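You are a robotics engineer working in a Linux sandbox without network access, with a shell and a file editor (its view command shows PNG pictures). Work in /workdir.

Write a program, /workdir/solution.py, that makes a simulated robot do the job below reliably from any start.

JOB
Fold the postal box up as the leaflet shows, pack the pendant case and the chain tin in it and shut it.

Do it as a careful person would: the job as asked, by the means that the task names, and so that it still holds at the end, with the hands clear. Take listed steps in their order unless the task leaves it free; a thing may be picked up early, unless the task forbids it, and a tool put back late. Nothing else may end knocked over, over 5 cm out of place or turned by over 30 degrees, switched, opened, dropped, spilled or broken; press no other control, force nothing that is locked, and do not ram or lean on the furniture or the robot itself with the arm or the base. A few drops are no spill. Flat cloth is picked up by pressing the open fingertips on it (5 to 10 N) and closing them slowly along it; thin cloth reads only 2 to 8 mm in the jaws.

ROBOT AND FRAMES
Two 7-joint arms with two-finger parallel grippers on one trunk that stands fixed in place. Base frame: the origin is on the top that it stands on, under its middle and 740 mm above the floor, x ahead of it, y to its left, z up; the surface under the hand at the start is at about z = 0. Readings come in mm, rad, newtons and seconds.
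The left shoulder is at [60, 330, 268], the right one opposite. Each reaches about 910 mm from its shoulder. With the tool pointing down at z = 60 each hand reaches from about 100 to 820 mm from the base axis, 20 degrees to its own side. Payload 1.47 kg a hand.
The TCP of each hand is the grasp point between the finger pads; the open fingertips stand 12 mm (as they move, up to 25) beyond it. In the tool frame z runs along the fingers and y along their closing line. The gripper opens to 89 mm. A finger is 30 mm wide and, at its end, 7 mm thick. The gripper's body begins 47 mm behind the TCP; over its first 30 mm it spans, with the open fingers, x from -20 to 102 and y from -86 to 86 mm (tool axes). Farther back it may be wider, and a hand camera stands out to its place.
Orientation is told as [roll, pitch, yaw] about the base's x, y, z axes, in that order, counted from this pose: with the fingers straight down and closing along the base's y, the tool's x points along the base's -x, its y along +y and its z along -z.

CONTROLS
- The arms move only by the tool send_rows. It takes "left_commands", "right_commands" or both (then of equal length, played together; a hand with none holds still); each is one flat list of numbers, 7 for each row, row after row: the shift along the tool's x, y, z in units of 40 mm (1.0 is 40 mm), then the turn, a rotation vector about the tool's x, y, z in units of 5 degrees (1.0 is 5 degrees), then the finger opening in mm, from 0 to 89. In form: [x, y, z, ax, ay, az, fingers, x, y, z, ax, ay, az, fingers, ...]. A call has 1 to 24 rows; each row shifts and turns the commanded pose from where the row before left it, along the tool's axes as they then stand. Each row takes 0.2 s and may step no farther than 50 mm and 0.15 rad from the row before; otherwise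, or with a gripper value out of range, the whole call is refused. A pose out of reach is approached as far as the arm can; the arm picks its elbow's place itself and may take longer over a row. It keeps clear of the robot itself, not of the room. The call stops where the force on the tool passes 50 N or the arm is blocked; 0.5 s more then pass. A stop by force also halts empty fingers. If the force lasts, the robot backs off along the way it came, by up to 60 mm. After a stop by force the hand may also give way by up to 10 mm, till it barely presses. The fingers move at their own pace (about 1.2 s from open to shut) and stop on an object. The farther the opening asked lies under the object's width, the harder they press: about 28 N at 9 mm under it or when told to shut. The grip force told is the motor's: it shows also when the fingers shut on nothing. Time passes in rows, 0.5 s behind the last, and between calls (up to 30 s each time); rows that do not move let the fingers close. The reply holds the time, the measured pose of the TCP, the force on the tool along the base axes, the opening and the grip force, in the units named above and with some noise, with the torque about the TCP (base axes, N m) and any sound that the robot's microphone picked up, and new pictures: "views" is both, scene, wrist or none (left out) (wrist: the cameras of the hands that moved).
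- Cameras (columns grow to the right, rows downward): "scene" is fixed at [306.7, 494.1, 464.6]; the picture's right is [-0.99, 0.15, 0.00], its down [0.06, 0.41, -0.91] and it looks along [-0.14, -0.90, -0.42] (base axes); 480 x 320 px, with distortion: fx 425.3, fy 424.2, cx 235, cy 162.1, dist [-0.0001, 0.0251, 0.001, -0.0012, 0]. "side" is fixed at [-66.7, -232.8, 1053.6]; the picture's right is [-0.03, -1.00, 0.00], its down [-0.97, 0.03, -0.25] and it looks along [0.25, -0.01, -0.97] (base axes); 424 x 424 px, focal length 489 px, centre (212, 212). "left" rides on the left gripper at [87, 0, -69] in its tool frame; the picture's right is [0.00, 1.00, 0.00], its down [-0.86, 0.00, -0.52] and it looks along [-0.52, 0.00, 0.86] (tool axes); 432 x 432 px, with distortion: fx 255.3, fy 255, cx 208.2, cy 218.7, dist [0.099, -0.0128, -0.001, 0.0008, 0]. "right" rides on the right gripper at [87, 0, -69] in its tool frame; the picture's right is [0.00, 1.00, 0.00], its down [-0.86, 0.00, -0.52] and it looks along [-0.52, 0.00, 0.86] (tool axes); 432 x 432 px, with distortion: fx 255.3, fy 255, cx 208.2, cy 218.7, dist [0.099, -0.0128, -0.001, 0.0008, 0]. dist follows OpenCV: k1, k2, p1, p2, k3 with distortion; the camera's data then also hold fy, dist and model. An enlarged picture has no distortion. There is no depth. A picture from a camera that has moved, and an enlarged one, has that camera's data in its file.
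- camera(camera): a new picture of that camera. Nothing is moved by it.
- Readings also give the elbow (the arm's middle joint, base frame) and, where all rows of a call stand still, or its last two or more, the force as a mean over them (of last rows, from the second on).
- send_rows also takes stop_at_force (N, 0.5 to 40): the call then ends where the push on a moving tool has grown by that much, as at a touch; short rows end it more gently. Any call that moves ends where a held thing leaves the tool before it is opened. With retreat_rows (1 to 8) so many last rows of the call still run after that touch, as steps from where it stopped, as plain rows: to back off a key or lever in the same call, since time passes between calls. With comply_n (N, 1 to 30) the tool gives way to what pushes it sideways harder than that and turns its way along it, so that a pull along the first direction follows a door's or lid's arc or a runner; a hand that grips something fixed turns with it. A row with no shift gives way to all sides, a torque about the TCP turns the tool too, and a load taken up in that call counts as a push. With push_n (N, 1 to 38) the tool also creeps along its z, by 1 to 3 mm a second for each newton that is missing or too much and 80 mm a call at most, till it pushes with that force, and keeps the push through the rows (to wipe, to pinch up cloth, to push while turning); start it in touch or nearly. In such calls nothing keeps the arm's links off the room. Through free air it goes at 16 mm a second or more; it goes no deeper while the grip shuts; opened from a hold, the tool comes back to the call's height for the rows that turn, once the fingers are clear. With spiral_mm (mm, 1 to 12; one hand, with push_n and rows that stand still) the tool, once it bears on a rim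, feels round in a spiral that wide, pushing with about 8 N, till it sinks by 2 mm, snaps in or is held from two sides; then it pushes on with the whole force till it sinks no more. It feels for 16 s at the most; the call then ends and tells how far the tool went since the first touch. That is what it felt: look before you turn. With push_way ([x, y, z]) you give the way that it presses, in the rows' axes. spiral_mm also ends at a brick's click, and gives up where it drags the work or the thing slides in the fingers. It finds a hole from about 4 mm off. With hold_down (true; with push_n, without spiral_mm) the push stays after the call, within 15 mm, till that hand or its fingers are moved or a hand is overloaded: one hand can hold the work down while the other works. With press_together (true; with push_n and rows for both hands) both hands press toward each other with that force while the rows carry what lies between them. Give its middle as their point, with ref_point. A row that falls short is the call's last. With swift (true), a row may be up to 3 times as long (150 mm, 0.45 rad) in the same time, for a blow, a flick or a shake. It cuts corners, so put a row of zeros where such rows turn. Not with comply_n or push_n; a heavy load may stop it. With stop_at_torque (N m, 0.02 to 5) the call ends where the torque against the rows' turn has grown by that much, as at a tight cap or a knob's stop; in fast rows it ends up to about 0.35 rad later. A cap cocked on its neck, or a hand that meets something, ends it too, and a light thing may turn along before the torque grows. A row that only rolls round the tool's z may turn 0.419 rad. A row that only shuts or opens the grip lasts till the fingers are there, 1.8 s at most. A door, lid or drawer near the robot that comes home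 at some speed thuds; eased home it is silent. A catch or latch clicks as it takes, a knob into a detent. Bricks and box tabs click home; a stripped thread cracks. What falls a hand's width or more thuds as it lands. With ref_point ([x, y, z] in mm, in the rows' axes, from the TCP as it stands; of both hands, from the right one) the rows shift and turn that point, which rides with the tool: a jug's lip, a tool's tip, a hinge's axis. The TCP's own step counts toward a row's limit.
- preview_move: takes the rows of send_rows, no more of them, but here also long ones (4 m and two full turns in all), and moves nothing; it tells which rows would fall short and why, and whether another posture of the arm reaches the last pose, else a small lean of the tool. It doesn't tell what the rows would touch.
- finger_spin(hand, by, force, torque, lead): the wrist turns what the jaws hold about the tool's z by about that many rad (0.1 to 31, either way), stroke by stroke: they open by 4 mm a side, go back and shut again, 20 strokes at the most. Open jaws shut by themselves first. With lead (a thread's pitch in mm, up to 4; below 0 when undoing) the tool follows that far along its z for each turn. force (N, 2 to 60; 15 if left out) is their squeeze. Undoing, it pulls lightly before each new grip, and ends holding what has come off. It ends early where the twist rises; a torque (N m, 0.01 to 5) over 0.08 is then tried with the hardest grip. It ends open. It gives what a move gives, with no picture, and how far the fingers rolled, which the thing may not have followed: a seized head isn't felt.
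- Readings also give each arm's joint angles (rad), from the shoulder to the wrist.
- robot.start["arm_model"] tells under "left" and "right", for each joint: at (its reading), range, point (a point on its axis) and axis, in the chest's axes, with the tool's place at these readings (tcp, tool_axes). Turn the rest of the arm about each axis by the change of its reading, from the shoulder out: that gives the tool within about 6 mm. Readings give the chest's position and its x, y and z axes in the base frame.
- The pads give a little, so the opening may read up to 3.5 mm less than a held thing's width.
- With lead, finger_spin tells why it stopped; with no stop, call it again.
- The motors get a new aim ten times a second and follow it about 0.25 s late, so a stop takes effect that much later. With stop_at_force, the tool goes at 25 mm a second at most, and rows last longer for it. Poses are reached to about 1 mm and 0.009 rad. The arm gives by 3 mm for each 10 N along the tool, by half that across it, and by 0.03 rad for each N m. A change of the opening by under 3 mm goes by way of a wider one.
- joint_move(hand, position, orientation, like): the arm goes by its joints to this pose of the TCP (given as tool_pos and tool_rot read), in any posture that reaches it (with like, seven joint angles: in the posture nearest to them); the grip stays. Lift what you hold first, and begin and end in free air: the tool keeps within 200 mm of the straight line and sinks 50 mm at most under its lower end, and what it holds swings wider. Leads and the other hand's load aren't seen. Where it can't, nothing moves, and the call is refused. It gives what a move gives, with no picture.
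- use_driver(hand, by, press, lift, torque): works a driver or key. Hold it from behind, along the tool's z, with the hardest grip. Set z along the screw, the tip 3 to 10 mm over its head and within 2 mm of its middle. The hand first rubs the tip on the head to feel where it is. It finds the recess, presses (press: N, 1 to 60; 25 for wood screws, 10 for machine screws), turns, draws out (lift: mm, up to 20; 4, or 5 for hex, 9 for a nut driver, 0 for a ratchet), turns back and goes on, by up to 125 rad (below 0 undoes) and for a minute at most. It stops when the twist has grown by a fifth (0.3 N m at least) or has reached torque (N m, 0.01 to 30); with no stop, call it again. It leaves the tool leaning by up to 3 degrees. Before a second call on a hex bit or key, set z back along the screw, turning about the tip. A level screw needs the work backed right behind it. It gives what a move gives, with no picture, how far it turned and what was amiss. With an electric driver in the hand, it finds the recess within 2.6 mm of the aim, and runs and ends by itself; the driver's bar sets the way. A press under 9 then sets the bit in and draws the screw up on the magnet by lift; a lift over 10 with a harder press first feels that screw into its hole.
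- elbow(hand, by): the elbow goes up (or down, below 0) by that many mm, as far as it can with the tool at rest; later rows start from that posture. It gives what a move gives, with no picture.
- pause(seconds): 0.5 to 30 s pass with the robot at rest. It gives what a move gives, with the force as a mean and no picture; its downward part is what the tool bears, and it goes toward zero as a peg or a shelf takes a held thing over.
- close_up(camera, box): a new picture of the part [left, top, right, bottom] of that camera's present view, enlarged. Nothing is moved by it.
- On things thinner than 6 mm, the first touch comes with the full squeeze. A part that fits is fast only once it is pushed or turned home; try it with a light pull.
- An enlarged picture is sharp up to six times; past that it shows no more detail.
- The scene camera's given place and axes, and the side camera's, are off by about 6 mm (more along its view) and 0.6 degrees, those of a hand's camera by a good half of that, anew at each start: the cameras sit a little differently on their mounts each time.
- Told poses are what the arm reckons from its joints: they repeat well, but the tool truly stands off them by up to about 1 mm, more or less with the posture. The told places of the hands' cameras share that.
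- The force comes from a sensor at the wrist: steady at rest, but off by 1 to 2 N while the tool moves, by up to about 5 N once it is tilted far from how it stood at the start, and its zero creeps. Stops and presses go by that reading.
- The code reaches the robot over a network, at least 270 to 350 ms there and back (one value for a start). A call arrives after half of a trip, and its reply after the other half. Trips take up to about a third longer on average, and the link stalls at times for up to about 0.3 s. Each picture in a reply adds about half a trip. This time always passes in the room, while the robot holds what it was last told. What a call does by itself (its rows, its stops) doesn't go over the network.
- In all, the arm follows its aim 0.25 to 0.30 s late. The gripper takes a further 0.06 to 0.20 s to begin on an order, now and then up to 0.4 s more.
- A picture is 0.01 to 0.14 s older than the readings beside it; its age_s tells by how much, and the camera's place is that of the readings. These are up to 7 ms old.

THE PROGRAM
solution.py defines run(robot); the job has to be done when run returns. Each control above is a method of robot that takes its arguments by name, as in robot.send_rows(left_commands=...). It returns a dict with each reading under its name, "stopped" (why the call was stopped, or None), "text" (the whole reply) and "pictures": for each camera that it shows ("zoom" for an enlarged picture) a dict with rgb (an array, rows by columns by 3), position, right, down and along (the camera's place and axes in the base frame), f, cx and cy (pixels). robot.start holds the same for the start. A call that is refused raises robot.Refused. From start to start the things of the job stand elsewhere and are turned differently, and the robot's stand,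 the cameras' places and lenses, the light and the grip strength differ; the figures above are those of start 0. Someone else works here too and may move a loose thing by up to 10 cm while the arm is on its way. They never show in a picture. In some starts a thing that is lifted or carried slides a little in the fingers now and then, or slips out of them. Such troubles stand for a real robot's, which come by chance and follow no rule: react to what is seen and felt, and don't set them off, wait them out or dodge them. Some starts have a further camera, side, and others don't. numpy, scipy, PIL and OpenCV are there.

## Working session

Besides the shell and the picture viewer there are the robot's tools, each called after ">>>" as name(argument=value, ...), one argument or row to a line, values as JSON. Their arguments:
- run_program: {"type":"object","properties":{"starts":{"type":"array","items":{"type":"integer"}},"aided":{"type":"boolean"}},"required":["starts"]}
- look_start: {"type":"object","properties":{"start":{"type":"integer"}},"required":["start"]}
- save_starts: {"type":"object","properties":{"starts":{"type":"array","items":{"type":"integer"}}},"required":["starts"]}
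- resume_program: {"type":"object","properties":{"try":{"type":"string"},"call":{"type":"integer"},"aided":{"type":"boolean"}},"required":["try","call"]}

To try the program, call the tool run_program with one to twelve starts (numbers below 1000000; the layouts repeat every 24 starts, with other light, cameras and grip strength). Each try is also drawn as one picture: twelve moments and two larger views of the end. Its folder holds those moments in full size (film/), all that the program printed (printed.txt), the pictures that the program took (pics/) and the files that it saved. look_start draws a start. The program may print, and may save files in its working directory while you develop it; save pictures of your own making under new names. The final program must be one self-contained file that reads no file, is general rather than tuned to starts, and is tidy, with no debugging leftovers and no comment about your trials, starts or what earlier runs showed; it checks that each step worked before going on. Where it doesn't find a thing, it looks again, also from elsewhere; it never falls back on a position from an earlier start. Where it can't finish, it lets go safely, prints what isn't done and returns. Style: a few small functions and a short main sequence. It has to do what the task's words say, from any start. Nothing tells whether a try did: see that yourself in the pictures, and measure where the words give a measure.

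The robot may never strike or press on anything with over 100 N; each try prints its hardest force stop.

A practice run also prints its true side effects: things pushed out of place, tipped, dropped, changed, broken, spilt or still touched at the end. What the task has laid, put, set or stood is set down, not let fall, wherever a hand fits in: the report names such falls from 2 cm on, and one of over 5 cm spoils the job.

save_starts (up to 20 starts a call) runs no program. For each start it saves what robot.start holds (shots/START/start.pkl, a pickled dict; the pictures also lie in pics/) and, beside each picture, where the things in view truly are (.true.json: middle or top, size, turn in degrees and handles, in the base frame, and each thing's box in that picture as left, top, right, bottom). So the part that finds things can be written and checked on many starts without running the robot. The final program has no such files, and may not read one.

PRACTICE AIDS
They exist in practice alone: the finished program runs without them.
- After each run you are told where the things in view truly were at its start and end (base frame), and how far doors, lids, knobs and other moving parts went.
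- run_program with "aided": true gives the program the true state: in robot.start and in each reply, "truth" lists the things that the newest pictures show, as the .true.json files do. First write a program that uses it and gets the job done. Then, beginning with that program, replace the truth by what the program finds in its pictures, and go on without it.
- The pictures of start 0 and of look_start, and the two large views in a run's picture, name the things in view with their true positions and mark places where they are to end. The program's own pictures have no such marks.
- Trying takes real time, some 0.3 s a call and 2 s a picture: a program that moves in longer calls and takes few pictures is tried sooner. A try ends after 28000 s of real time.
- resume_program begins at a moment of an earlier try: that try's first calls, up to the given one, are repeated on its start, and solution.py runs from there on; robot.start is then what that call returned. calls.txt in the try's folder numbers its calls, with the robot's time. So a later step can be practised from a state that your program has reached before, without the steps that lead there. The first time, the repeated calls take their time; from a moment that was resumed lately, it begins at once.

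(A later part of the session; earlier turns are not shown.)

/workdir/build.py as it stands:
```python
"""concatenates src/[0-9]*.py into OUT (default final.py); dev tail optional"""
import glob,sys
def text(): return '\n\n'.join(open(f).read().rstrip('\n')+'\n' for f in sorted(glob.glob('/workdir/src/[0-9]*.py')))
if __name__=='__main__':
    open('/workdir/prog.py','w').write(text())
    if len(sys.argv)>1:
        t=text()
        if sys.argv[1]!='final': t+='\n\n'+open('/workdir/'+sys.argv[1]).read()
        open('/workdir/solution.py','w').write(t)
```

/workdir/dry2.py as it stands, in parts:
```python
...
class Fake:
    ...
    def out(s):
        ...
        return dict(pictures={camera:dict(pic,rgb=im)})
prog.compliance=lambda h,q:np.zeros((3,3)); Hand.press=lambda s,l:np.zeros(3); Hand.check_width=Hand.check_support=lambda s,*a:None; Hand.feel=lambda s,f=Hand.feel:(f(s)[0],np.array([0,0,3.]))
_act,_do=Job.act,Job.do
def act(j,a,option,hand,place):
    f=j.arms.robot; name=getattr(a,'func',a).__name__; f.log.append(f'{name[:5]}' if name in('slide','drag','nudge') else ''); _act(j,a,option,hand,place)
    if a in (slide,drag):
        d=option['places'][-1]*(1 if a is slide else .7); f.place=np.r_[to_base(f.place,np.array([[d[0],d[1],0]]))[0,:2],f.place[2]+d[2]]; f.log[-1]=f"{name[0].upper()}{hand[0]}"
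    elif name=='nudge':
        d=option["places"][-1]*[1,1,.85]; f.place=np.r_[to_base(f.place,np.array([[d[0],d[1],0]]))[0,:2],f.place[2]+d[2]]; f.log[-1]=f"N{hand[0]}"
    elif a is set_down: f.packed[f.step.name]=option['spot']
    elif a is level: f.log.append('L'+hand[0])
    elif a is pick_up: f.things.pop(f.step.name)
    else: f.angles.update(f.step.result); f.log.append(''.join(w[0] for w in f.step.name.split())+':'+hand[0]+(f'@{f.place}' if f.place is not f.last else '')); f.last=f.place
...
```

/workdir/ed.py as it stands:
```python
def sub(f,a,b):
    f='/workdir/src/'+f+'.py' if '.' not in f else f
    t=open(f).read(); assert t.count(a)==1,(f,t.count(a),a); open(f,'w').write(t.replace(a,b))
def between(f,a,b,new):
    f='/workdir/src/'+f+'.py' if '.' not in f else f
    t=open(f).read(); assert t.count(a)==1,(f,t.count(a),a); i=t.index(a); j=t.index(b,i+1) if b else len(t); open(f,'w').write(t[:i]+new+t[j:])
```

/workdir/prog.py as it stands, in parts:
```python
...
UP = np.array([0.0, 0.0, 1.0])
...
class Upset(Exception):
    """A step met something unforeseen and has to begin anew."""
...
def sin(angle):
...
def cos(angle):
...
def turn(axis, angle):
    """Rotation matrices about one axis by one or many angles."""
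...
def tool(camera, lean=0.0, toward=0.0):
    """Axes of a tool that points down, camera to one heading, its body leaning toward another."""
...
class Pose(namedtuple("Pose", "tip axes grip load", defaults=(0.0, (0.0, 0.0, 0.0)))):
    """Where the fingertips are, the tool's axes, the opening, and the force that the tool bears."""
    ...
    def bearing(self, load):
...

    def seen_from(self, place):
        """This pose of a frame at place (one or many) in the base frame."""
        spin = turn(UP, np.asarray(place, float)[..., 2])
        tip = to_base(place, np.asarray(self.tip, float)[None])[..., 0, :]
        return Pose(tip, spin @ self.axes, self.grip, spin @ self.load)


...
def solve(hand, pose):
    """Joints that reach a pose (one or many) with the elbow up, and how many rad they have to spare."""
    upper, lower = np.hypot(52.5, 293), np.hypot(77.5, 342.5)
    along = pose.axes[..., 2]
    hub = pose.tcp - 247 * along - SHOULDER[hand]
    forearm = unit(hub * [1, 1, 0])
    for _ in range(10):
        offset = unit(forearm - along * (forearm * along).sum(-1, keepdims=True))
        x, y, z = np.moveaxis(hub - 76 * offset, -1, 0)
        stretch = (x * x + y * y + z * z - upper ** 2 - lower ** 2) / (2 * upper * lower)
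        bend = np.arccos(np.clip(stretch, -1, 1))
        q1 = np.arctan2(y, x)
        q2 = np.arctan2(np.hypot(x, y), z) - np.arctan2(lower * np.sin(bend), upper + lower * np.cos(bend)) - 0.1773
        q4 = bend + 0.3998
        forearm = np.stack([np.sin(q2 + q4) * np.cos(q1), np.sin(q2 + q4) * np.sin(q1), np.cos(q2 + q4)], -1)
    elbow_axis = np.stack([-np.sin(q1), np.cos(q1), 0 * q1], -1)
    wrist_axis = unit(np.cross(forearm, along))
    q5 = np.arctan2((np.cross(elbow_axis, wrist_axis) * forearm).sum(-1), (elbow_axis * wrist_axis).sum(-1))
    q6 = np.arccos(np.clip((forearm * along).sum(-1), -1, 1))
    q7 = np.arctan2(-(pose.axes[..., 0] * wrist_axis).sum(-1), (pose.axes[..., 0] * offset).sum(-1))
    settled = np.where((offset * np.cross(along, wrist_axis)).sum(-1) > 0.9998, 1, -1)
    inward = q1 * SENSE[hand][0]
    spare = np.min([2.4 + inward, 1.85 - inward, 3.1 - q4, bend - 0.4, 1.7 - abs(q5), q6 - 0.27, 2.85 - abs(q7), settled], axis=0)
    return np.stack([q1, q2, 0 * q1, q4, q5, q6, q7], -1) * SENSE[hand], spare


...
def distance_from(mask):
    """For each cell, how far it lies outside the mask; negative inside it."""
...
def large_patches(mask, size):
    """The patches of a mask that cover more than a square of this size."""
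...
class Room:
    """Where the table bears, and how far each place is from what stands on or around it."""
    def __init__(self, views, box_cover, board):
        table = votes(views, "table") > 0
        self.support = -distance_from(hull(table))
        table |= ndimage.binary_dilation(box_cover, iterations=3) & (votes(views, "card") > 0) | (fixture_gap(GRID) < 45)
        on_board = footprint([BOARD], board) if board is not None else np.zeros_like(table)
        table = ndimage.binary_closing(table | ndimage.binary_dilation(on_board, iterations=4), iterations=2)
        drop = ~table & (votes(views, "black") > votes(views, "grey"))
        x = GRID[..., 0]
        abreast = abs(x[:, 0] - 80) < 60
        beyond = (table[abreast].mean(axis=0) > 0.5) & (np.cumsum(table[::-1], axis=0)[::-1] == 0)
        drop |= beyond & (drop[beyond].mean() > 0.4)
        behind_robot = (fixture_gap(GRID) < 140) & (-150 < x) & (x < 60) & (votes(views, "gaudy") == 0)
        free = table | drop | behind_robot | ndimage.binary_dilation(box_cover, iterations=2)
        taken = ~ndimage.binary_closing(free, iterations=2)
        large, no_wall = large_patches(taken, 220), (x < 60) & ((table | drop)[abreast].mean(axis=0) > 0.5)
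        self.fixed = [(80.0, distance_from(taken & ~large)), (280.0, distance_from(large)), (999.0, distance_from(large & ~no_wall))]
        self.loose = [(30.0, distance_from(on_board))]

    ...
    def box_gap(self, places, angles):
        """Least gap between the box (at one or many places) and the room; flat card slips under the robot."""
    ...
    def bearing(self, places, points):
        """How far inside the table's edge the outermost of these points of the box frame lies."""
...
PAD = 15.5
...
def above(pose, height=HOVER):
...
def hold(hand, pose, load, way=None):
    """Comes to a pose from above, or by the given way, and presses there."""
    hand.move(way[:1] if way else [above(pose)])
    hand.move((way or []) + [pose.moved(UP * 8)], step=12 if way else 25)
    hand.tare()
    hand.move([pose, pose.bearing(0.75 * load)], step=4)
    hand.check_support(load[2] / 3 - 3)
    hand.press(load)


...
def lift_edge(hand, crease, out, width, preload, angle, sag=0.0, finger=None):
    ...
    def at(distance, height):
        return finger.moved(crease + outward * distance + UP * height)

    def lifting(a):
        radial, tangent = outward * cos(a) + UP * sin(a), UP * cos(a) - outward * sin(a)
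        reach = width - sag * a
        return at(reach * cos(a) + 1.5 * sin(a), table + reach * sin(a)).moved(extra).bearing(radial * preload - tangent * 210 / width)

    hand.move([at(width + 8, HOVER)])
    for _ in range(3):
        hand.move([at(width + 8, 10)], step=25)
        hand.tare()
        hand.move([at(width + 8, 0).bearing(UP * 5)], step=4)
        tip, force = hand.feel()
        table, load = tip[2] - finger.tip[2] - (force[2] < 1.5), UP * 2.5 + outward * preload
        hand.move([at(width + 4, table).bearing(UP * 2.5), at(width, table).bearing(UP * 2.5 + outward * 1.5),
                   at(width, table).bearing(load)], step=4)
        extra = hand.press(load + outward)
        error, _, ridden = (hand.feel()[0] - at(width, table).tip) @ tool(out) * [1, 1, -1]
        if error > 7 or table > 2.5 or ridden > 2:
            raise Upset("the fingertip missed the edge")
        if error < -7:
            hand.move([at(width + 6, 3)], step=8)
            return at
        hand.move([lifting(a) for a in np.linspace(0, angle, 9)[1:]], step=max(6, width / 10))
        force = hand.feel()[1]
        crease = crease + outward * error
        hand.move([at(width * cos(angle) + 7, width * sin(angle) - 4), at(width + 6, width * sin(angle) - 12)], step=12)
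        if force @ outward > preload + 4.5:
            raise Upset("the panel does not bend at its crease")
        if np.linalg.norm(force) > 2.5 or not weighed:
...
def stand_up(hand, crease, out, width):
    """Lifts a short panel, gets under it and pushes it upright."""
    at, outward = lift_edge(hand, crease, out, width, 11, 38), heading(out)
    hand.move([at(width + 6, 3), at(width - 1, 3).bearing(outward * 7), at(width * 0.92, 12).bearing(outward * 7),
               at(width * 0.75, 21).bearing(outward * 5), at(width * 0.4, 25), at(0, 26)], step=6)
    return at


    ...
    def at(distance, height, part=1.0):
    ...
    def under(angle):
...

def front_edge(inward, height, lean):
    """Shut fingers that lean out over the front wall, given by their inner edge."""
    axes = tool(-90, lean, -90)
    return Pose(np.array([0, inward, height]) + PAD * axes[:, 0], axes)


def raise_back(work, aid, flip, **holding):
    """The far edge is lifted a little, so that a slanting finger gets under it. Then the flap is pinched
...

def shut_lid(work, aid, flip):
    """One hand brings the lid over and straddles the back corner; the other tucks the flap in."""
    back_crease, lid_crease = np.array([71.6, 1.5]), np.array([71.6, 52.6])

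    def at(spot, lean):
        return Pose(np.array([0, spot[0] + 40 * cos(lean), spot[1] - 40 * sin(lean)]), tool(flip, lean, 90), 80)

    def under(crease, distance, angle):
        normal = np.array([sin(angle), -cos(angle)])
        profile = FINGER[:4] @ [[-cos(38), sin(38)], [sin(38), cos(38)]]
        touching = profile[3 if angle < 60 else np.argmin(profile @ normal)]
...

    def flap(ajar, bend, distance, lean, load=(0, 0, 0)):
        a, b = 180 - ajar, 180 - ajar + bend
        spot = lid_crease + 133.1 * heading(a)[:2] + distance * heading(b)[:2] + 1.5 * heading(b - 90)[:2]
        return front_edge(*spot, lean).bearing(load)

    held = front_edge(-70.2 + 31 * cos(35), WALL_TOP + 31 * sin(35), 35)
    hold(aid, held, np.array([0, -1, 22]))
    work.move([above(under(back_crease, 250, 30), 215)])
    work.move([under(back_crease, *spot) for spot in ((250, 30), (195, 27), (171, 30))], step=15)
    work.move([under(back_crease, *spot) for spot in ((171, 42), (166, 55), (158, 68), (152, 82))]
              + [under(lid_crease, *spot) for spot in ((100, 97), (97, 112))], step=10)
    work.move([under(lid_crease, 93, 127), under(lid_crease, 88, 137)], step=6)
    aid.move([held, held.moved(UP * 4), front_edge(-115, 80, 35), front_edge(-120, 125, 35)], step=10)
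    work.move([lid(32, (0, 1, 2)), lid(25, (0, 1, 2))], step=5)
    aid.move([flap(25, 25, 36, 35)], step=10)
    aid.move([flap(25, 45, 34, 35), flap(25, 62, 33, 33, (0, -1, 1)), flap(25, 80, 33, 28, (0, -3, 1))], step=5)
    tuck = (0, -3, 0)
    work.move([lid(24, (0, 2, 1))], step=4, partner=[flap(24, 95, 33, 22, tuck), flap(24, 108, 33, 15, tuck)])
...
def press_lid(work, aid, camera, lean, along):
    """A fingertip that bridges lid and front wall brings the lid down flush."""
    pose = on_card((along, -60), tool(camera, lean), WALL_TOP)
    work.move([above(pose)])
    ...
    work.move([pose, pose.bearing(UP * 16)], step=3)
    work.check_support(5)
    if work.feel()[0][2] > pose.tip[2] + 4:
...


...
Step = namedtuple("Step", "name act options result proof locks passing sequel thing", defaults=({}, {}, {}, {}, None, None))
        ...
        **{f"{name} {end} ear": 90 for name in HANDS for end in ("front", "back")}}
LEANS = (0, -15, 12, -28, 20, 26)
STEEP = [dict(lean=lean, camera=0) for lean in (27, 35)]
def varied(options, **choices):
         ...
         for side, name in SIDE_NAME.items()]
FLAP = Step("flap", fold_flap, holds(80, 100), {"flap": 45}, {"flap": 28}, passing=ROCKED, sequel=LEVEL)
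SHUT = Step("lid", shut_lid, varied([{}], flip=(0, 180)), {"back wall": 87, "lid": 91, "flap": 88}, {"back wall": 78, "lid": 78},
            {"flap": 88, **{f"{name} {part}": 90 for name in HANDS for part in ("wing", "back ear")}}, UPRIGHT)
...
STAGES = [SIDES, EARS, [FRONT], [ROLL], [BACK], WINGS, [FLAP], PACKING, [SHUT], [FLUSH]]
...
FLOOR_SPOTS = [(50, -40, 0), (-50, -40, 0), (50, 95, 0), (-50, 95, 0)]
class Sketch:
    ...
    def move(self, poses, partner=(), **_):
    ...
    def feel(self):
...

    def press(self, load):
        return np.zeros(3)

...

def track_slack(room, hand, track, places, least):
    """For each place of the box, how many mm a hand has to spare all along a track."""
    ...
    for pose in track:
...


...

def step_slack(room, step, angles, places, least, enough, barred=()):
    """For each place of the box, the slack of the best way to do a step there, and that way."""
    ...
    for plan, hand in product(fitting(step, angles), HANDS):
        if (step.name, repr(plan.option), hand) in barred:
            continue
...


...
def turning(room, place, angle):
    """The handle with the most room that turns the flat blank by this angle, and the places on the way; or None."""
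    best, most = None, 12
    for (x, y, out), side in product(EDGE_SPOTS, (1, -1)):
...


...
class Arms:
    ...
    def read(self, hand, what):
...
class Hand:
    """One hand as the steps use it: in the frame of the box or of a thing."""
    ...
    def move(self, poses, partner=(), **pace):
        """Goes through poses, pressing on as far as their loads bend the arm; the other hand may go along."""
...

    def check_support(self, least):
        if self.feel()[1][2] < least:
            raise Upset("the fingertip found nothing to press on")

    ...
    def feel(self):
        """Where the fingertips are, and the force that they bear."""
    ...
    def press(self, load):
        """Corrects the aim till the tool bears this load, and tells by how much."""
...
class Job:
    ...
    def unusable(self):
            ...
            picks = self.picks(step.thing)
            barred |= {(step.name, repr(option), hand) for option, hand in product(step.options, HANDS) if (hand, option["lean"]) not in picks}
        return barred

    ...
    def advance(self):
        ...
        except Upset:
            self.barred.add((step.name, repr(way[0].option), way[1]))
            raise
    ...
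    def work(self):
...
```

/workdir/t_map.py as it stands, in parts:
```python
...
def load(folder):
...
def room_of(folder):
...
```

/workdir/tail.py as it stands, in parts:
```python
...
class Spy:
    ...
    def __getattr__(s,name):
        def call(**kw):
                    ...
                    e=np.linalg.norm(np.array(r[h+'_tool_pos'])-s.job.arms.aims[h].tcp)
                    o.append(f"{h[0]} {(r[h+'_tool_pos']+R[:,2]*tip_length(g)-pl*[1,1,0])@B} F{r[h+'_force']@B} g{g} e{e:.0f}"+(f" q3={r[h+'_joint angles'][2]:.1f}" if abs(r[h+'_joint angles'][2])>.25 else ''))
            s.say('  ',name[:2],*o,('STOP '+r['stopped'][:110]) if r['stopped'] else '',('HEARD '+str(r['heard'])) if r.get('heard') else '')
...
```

```bash
cd /workdir; cat > e1.py <<'E'
from ed import *
sub('4_room','''        self.fixed = [(80.0, distance_from(taken & ~large)),''','''        small = large_patches(taken & ~large & (self.support > 0), 24)
        self.fixed = [(80.0, distance_from(small)),''')
sub('6_plan','best, most = None, 12','best, most = None, 8')
sub('1_arm','3.1 - q4,','(3.1 - q4) / 2,')
sub('5_steps','''        table, load = tip[2] - finger.tip[2] - (force[2] < 1.5), UP * 2.5 + outward * preload
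        hand.move([at(width + 4, table).bearing(UP * 2.5), at(width, table).bearing(UP * 2.5 + outward * 1.5),
                   at(width, table).bearing(load)], step=4)
        extra = hand.press(load + outward)
        error, _, ridden = (hand.feel()[0] - at(width, table).tip) @ tool(out) * [1, 1, -1]
        if error > 7 or table > 2.5 or ridden > 2:
            raise Upset("the fingertip missed the edge")
        if error < -7:
''','''        table, down = (tip[2] - finger.tip[2], UP * 2.5) if force[2] > 1.5 else (-1.5, np.zeros(3))
        hand.move([at(width + gap, table).bearing(down + outward * push) for gap, push in ((4, 0), (0, 1.5), (0, preload))], step=4)
        extra = hand.press(down + outward * (preload + 1), tries=5)
        tip, force = hand.feel()
        error, _, ridden = (tip - at(width, table).tip) @ tool(out) * [1, 1, -1]
        if error > 7 or table > 2.5 or ridden > 2:
            raise Upset("the fingertip missed the edge")
        if error < -14 or force @ outward < preload - 4:
''')
sub('5_steps','''at(width * 0.4, 25), at(0, 26)], step=6)
''','''at(width * 0.4, 25), at(0, 26)], step=6)
    hand.check_resistance(outward, 1.2)
''')
sub('5_steps','hand.check_support(load[2] / 3 - 3)','hand.check_resistance(UP, load[2] / 3 - 3)')
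sub('5_steps','work.check_support(5)','work.check_resistance(UP, 5)')
sub('6_plan','check_support','check_resistance')
sub('6_plan','''    def press(self, load):''','''    def press(self, load, **_):''')
sub('7_drive','''    def check_support(self, least):
        if self.feel()[1][2] < least:
            raise Upset("the fingertip found nothing to press on")''','''    def check_resistance(self, direction, least):
        if self.feel()[1] @ direction < least:
            raise Upset("the fingertip found nothing to press on")''')
sub('7_drive','def press(self, load):','def press(self, load, tries=3):')
sub('7_drive','''        for _ in range(3):
            missing''','''        for _ in range(tries):
            missing''')
sub('5_steps','{"flap": 45}, {"flap": 28}, passing','{"flap": 45}, locks={"flap": 45}, passing')
sub('5_steps','''    work.move([above(under(back_crease, 250, 30), 215)])
    work.move([under(back_crease, *spot) for spot in ((250, 30), (195, 27), (171, 30))], step=15)
    work.move([under(back_crease, *spot) for spot in ((171, 42),''','''    work.move([above(under(back_crease, 250, 24), 215)])
    work.move([under(back_crease, *spot) for spot in ((250, 24), (195, 21), (171, 24))], step=15)
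    work.move([under(back_crease, *spot) for spot in ((171, 32), (171, 42),''')
# barring by kind
sub('6_plan','''def step_slack(room''','''def kind(step, option, hand):
    """What ways of doing a step have in common if they differ in the camera's heading alone."""
    return step.name, hand, repr({**option, "camera": None})


def step_slack(room''')
sub('6_plan','if (step.name, repr(plan.option), hand) in barred:','if kind(step, plan.option, hand) in barred:')
sub('9_job','{(step.name, repr(option), hand) for option','{kind(step, option, hand) for option')
sub('9_job','self.barred.add((step.name, repr(way[0].option), way[1]))','self.barred.add(kind(step, way[0].option, way[1]))')
sub('dry2.py',"Hand.press=lambda s,l:np.zeros(3); Hand.check_width=Hand.check_support=lambda s,*a:None; Hand.feel=lambda s,f=Hand.feel:(f(s)[0],np.array([0,0,3.]))",
 "Hand.check_width=Hand.check_resistance=lambda s,*a:None; Hand.feel=lambda s,f=Hand.feel:(f(s)[0],s.__dict__.get('ld',np.zeros(3))+[0,0,3.])\ndef _press(s,l,**k): s.ld=l*.9; return np.zeros(3)\nHand.press=_press")
sub('tail.py','''q3={r[h+'_joint angles'][2]:.1f}" if''','''q3={r[h+'_joint angles'][2]:.1f}" if''')
E
python3 e1.py; python3 build.py tail.py; grep -n "check_support" src/*; export OMP_NUM_THREADS=1 OPENBLAS_NUM_THREADS=1; (timeout 1500 python3 dry2.py -v 21 12 2 20 13 19 0 1 3 4 5 6 7 8 9 10 11 14 15 16 17 18 22 23 > o_dry.txt 2>&1 &) ; sleep 570; cut -c1-420 o_dry.txt
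```

```text
21: cpu 404 sim 1306 calls 742 Nr Dr Dr Dr Dr Dl Dl Dl Dl Dl Dl Nr Dr Dr Dr Dr rs:r@[169. 176. -39.] Sr ls:r@[229. 196. 21.] Sl rfe:r@[228. 377. 359.] rbe:l Sl Sr lbe:r@[208. 218. 456.] lfe:l Sr Sl fw:r@[ 247. 378. 1094.] Sl iw:r@[ 247. 358. 1094.] Sl bw:l@[ 247. 257. 1439.] Sr lw:l@[ 127. 157. 1709.] Ll Sr Sl rw:r@[ 228. 337. 2346.] Lr f:r Lr Sl Sr l:r@[ 328. 117. 2346.] le:l
   tight {('reach', 'rows'): (-56, 'lid')}
12: cpu 183 sim 922 calls 496 Nl Dr Dr rs:r@[170. 131. -85.] Sr ls:r@[271. 130. 110.] rfe:l lfe:l lbe:r Sl rbe:l@[291. 371. 372.] fw:r iw:r Sl Sl bw:r@[272. 391. 552.] rw:r Lr Sl lw:l@[156. 110. 605.] Ll f:r Ll Sr l:r@[335. 111. 905.] le:l
   tight {('reach', 'rows'): (-40, ''), ('room', 'jm'): (4, 'after inner')}
2: cpu 118 sim 862 calls 462 Dr Dr Dr ls:r@[184. 87. 114.] Sr rs:l@[264. -14. 444.] rbe:r rfe:r lbe:l lfe:l Sr fw:l@[224. -34. 467.] iw:l Sr bw:r@[184. 126. 557.] rw:l Ll lw:l Ll f:r Ll Sl l:r@[245. 385. 909.] le:l
   tight {('reach', 'rows'): (-250, 'lid')}
20: cpu 93 sim 910 calls 506 Dl Dl Dl rs:l@[ 200. -128.  89.] Sr ls:r@[ 260. -108. 112.] rfe:l Sr lfe:l@[ 261. -168. 187.] lbe:r Sl rbe:l@[ 281. -148. 449.] fw:r Sr iw:l@[ 261. -368. 524.] bw:r Sr lw:l@[140. -67. 599.] Ll Sl rw:r@[ 140. -106. 667.] Lr f:l Lr Sr l:l@[ 241. -386. 705.] le:r
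   tight {('reach', 'rows'): (-68, '')}
13: cpu 121 sim 803 calls 429 Dr Dr Dr rs:l@[239. 31. 75.] ls:r rbe:r Sr lbe:l@[278. 10. 90.] lfe:l rfe:r Sr fw:r@[219. 90. 90.] iw:r Sr bw:r@[179. 111. 202.] lw:l Ll rw:l Ll f:r Ll Sr
   giving up, there is no room for the lid; not done: lid, lid's edge
19: cpu 113 sim 934 calls 489 Dl Dr Dl ls:l@[ 248. -110.  24.] rs:l Sl lbe:l@[307. 11. 91.] rbe:r lfe:l rfe:r fw:l Sl iw:r@[ 366. -128. 346.] bw:l rw:l Lr lw:l Lr Sr f:l@[ 386. -147. 346.] Lr Sl l:r@[ 345. -106. 533.] le:l
```

```bash
cd /workdir; cat > e1.py <<'E'
from ed import *
sub('5_steps','''    work.move([above(under(back_crease, 250, 24), 215)])
    work.move([under(back_crease, *spot) for spot in ((250, 24), (195, 21), (171, 24))], step=15)''','''    work.move([above(under(back_crease, 225, 21), 190)])
    work.move([under(back_crease, *spot) for spot in ((225, 21), (195, 21), (171, 24))], step=15)''')
E
python3 e1.py; cp prog.py prog_a.py; python3 build.py tail.py; cp runs/048_start120/solution.py prog_o.py; sed -i '/======== development tail/,$d' prog_o.py; cat > t_sh.py <<'E'
import pickle,importlib,numpy as np
for name in ('prog_o','prog_a','prog'):
    P=importlib.import_module(name); A={}
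    for st in P.STAGES[:-2]:
        for s in st: A.update(s.result); A.update(s.locks)
    X=np.stack(np.meshgrid(np.arange(100,480,20),np.arange(-520,521,20),np.arange(0,360,7.5),indexing='ij'),-1).reshape(-1,3).astype(float); out=[]
    for f in ('048_start133','047_start61','047_start50','047_start68','047_start69'):
        r=P.Room.__new__(P.Room); r.__dict__.update(pickle.load(open(f'runs/{f}/room.pkl','rb')))
        x=X[r.bearing(X,P.FLOOR_SPOTS)>5]; s=P.step_slack(r,P.SHUT,A,x,3,25)[0]; out.append([int((s>=k).sum()) for k in (3,8,14,20)])
    print(name,out,flush=True)
E
OMP_NUM_THREADS=1 timeout 560 python3 t_sh.py; tail -n +9 o_dry.txt | cut -c1-330
```

```text
prog_o [[6, 2, 1, 0], [2, 1, 0, 0], [6, 3, 1, 0], [7, 3, 1, 0], [44, 19, 0, 0]]
prog_a [[6, 1, 0, 0], [2, 1, 0, 0], [6, 2, 0, 0], [7, 1, 0, 0], [55, 20, 1, 0]]
prog [[7, 1, 0, 0], [2, 1, 0, 0], [6, 2, 0, 0], [6, 2, 0, 0], [37, 11, 0, 0]]
13: cpu 121 sim 803 calls 429 Dr Dr Dr rs:l@[239. 31. 75.] ls:r rbe:r Sr lbe:l@[278. 10. 90.] lfe:l rfe:r Sr fw:r@[219. 90. 90.] iw:r Sr bw:r@[179. 111. 202.] lw:l Ll rw:l Ll f:r Ll Sr
   giving up, there is no room for the lid; not done: lid, lid's edge
19: cpu 113 sim 934 calls 489 Dl Dr Dl ls:l@[ 248. -110.  24.] rs:l Sl lbe:l@[307. 11. 91.] rbe:r lfe:l rfe:r fw:l Sl iw:r@[ 366. -128. 346.] bw:l rw:l Lr lw:l Lr Sr f:l@[ 386. -147. 346.] Lr Sl l:r@[ 345. -106. 533.] le:l
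0: cpu 121 sim 883 calls 460 Dl Dr ls:l@[ 151. -106. -100.] Sl rs:l@[250. -6. 87.] rfe:r rbe:r lfe:l lbe:l Sl fw:r@[ 330. -106. 357.] iw:r bw:l Sr lw:l@[188. 193. 575.] Lr rw:r Lr f:r Lr Sr l:r@[ 348. -127. 897.] le:l
1: cpu 149 sim 1071 calls 594 Dl Dl Dl Dl Dl Dl Dl ls:l@[227. 484. -79.] Sl Sl rs:l@[268. 141. 439.] lfe:r Sr rfe:r@[268. 280. 708.] rbe:l Sr Sr lbe:r@[246. 261. 851.] fw:l Sr iw:r@[ 325. 121. 1083.] bw:l Sr rw:r@[ 145. 162. 1368.] Ll Sr lw:l@[ 165. 142. 1705.] Lr Sr Sr f:l@[ 346. 203. 1810.] Lr l:l le:l
   tight {('room', 'jm'): (6, 'left side')}
   anew: there is no free way for the arms
```

```bash
cd /workdir; cat > t_sh.py <<'E'
import pickle,sys,re,numpy as np
src=open('prog.py').read()
def variant(*subs):
    t=src
    for a,b in subs: assert a in t,a; t=t.replace(a,b)
    g={'__name__':'v'}; exec(t,g); return g
tilt=[('def shut_lid(work, aid, flip):','def shut_lid(work, aid, flip, tw=0, ta=0):'),
 ('tool(flip, lean, 90), 80)\n\n    def under(crease','tool(flip, lean, 90) @ turn([0,1,0],tw), 80)\n\n    def under(crease'),
 ('    back_crease, lid_crease =','    front_edge=lambda *a,f=globals()["front_edge"]:f(*a)._replace(axes=f(*a).axes@turn([1,0,0],ta))\n    back_crease, lid_crease =')]
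V={'now':[], 'q4':[('(3.1 - q4) / 2','3.1 - q4')], 'q6':[('q6 - 0.27','q6 - 0.15')],
   'tw':tilt+[('varied([{}], flip=(0, 180)), {"back wall": 87','varied([{}], flip=(0, 180),tw=(0,20,-20)), {"back wall": 87')],
   'ta':tilt+[('varied([{}], flip=(0, 180)), {"back wall": 87','varied([{}], flip=(0, 180),ta=(0,20,-20)), {"back wall": 87')],
   'both':tilt+[('varied([{}], flip=(0, 180)), {"back wall": 87','varied([{}], flip=(0, 180),tw=(0,20,-20),ta=(0,20,-20)), {"back wall": 87')]}
X=np.stack(np.meshgrid(np.arange(100,480,20),np.arange(-520,521,20),np.arange(0,360,7.5),indexing='ij'),-1).reshape(-1,3).astype(float)
for name,subs in V.items():
    g=variant(*subs); A={}; out=[]
    for st in g['STAGES'][:-2]:
        for s in st: A.update(s.result); A.update(s.locks)
    for f in ('048_start133','047_start68','047_start69'):
        r=g['Room'].__new__(g['Room']); r.__dict__.update(pickle.load(open(f'runs/{f}/room.pkl','rb')))
        x=X[r.bearing(X,g['FLOOR_SPOTS'])>5]; x=x[r.box_gap(x,A)>2]; s=g['step_slack'](r,g['SHUT'],A,x,3,25)[0]; out.append([int((s>=k).sum()) for k in (3,8,14,20)])
        if name=='now':
            d=g['drafts'](g['SHUT']); T=g['track_slack']
            print(f,len(x),'work',[int((np.maximum(*[T(r,h,p.tracks[0],x,3) for p in d])>3).sum()) for h in g['HANDS']],'aid',[int((T(r,h,d[0].tracks[1],x,3)>3).sum()) for h in g['HANDS']])
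    print(name,out,flush=True)
E
OMP_NUM_THREADS=1 timeout 570 python3 t_sh.py; tail -n +17 o_dry.txt | cut -c1-330
```

```text
048_start133 5484 work [1244, 1426] aid [1278, 1578]
047_start68 3156 work [247, 726] aid [373, 1051]
047_start69 9780 work [279, 297] aid [1490, 1138]
now [[7, 1, 0, 0], [6, 2, 0, 0], [35, 10, 0, 0]]
q4 [[7, 2, 1, 0], [6, 3, 1, 0], [41, 18, 0, 0]]
q6 [[7, 1, 0, 0], [6, 2, 0, 0], [36, 13, 0, 0]]
tw [[164, 110, 69, 30], [101, 69, 42, 18], [137, 83, 38, 12]]
ta [[119, 61, 29, 11], [62, 35, 18, 7], [107, 44, 4, 0]]
both [[700, 601, 480, 347], [378, 328, 267, 177], [319, 207, 112, 49]]
4: cpu 117 sim 882 calls 469 Dr Dr rs:r@[166. 179. -87.] Sr ls:r@[265. 179. -5.] rfe:r rbe:l Sl lbe:r@[245. 259. 130.] lfe:l fw:l Sr iw:r@[323. 259. 370.] bw:l Sr lw:l@[162. 100. 633.] Ll rw:r Ll Sr f:l@[361. 201. 730.] Lr l:l le:l
   tight {('reach', 'rows'): (-18, '')}
```

```bash
cd /workdir; pkill -f dry2.py; cat > e1.py <<'E'
from ed import *
sub('5_steps','''def front_edge(inward, height, lean):
    """Shut fingers that lean out over the front wall, given by their inner edge."""
    axes = tool(-90, lean, -90)
    return Pose(np.array([0, inward, height]) + PAD * axes[:, 0], axes)


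''','')
sub('5_steps','''def shut_lid(work, aid, flip):
    """One hand brings the lid over and straddles the back corner; the other tucks the flap in."""
    back_crease, lid_crease = np.array([71.6, 1.5]), np.array([71.6, 52.6])

    def at(spot, lean):
        return Pose(np.array([0, spot[0] + 40 * cos(lean), spot[1] - 40 * sin(lean)]), tool(flip, lean, 90), 80)
''','''def shut_lid(work, aid, flip, work_tilt, aid_tilt):
    """One hand brings the lid over and straddles the back corner; the other tucks the flap in."""
    back_crease, lid_crease = np.array([71.6, 1.5]), np.array([71.6, 52.6])

    def at(spot, lean):
        tip = np.array([0, spot[0] + 40 * cos(lean), spot[1] - 40 * sin(lean)])
        return Pose(tip, tool(flip, lean, 90), 80).tilted(1, work_tilt)

    def front_edge(inward, height, lean):
        axes = tool(-90, lean, -90)
        return Pose(np.array([0, inward, height]) + PAD * axes[:, 0], axes).tilted(0, aid_tilt)
''')
sub('1_arm','''    def seen_from(self, place):''','''    def tilted(self, axis, angle):
        """Tilted about the tool's x (0) or y (1), and drawn back by what a corner of the fingertips then stands out."""
        back = self.axes[:, 2] * abs(sin(angle)) * (3, 15)[axis]
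        return self._replace(tip=self.tip - back, axes=self.axes @ turn(np.eye(3)[axis], angle))

    def seen_from(self, place):''')
sub('5_steps','SHUT = Step("lid", shut_lid, varied([{}], flip=(0, 180)), {','SHUT = Step("lid", shut_lid, varied([{}], work_tilt=TILTS, aid_tilt=TILTS, flip=(0, 180)),\n            {')
sub('5_steps','LEANS = (0, -15, 12, -28, 20, 26)','LEANS, TILTS = (0, -15, 12, -28, 20, 26), (0, 18, -18)')
E
python3 e1.py; python3 build.py tail.py; cat > t_cnt.py <<'E'
from t_map import *
X=np.stack(np.meshgrid(np.arange(100,480,20),np.arange(-520,521,20),np.arange(0,360,7.5),indexing='ij'),-1).reshape(-1,3).astype(float)
def one(f):
    r=room_of('runs/'+f); A={}; out=f+': '; x0=X[r.bearing(X,FLOOR_SPOTS)>5]
    for st in STAGES:
        for s in st[-1:]:
            a={**A,**{k:v for o in st if o is not s for k,v in o.result.items()}}
            x=x0[r.box_gap(x0,a)>2]; v=step_slack(r,s,a,x,3,14)[0]; out+=f"{s.name} {(v>=3).sum()}/{(v>=14).sum()}; "
        for s in st: A.update(s.result); A.update(s.locks)
    return out
from multiprocessing import Pool
with Pool(2) as P:
    for o in P.imap(one,('048_start133','047_start68','047_start69','047_start60','047_start43','047_start55')): print(o,flush=True)
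E
OMP_NUM_THREADS=1 timeout 570 python3 t_cnt.py
```

```text
048_start133: left side 2356/1338; left back ear 779/313; front wall 640/342; inner wall 141/17; back wall 2036/1451; left wing 650/335; flap 1544/829; chain tin 5084/4660; lid 619/397; lid's edge 9123/8698; 
047_start68: left side 531/185; left back ear 200/65; front wall 215/97; inner wall 59/7; back wall 569/414; left wing 94/18; flap 619/299; chain tin 2786/2395; lid 353/226; lid's edge 5963/5600; 
047_start69: left side 361/184; left back ear 214/100; front wall 62/10; inner wall 16/0; back wall 138/65; left wing 362/151; flap 694/360; chain tin 9316/8709; lid 319/90; lid's edge 17801/17144; 
047_start60: left side 1233/654; left back ear 880/516; front wall 494/226; inner wall 247/79; back wall 617/328; left wing 824/376; flap 2299/1605; chain tin 12685/12105; lid 1087/611; lid's edge 21368/20823; 
047_start43: left side 3211/2013; left back ear 1219/405; front wall 1162/651; inner wall 485/135; back wall 1208/626; left wing 2237/1212; flap 3076/2044; chain tin 12780/12331; lid 1162/685; lid's edge 20139/19726; 
047_start55: left side 1214/671; left back ear 1021/689; front wall 506/238; inner wall 274/91; back wall 792/490; left wing 1114/522; flap 2828/2027; chain tin 13996/13455; lid 1126/675; lid's edge 22638/21996; 
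```

```bash
cd /workdir; export OMP_NUM_THREADS=1 OPENBLAS_NUM_THREADS=1; timeout 560 python3 dry2.py -v 13 2 2>&1 | cut -c1-400
```

```text
13: cpu 107 sim 856 calls 464 Dr Dr Dr rs:l@[239. 31. 75.] ls:r rbe:r Sr lbe:l@[278. 10. 90.] lfe:l rfe:r Sr fw:r@[219. 90. 90.] iw:r Sr bw:r@[179. 111. 202.] lw:l Ll rw:l Ll f:r Ll Sr l:r@[260. 111. 540.] le:r
2: cpu 108 sim 860 calls 463 Dr Dr Dr ls:r@[184. 87. 114.] Sr rs:l@[264. -14. 444.] rbe:r rfe:r lbe:l lfe:l Sr fw:l@[224. -34. 467.] iw:l Sr bw:r@[184. 126. 557.] rw:l Ll lw:l Ll f:r Ll Sr l:r@[265. 125. 902.] le:r
```

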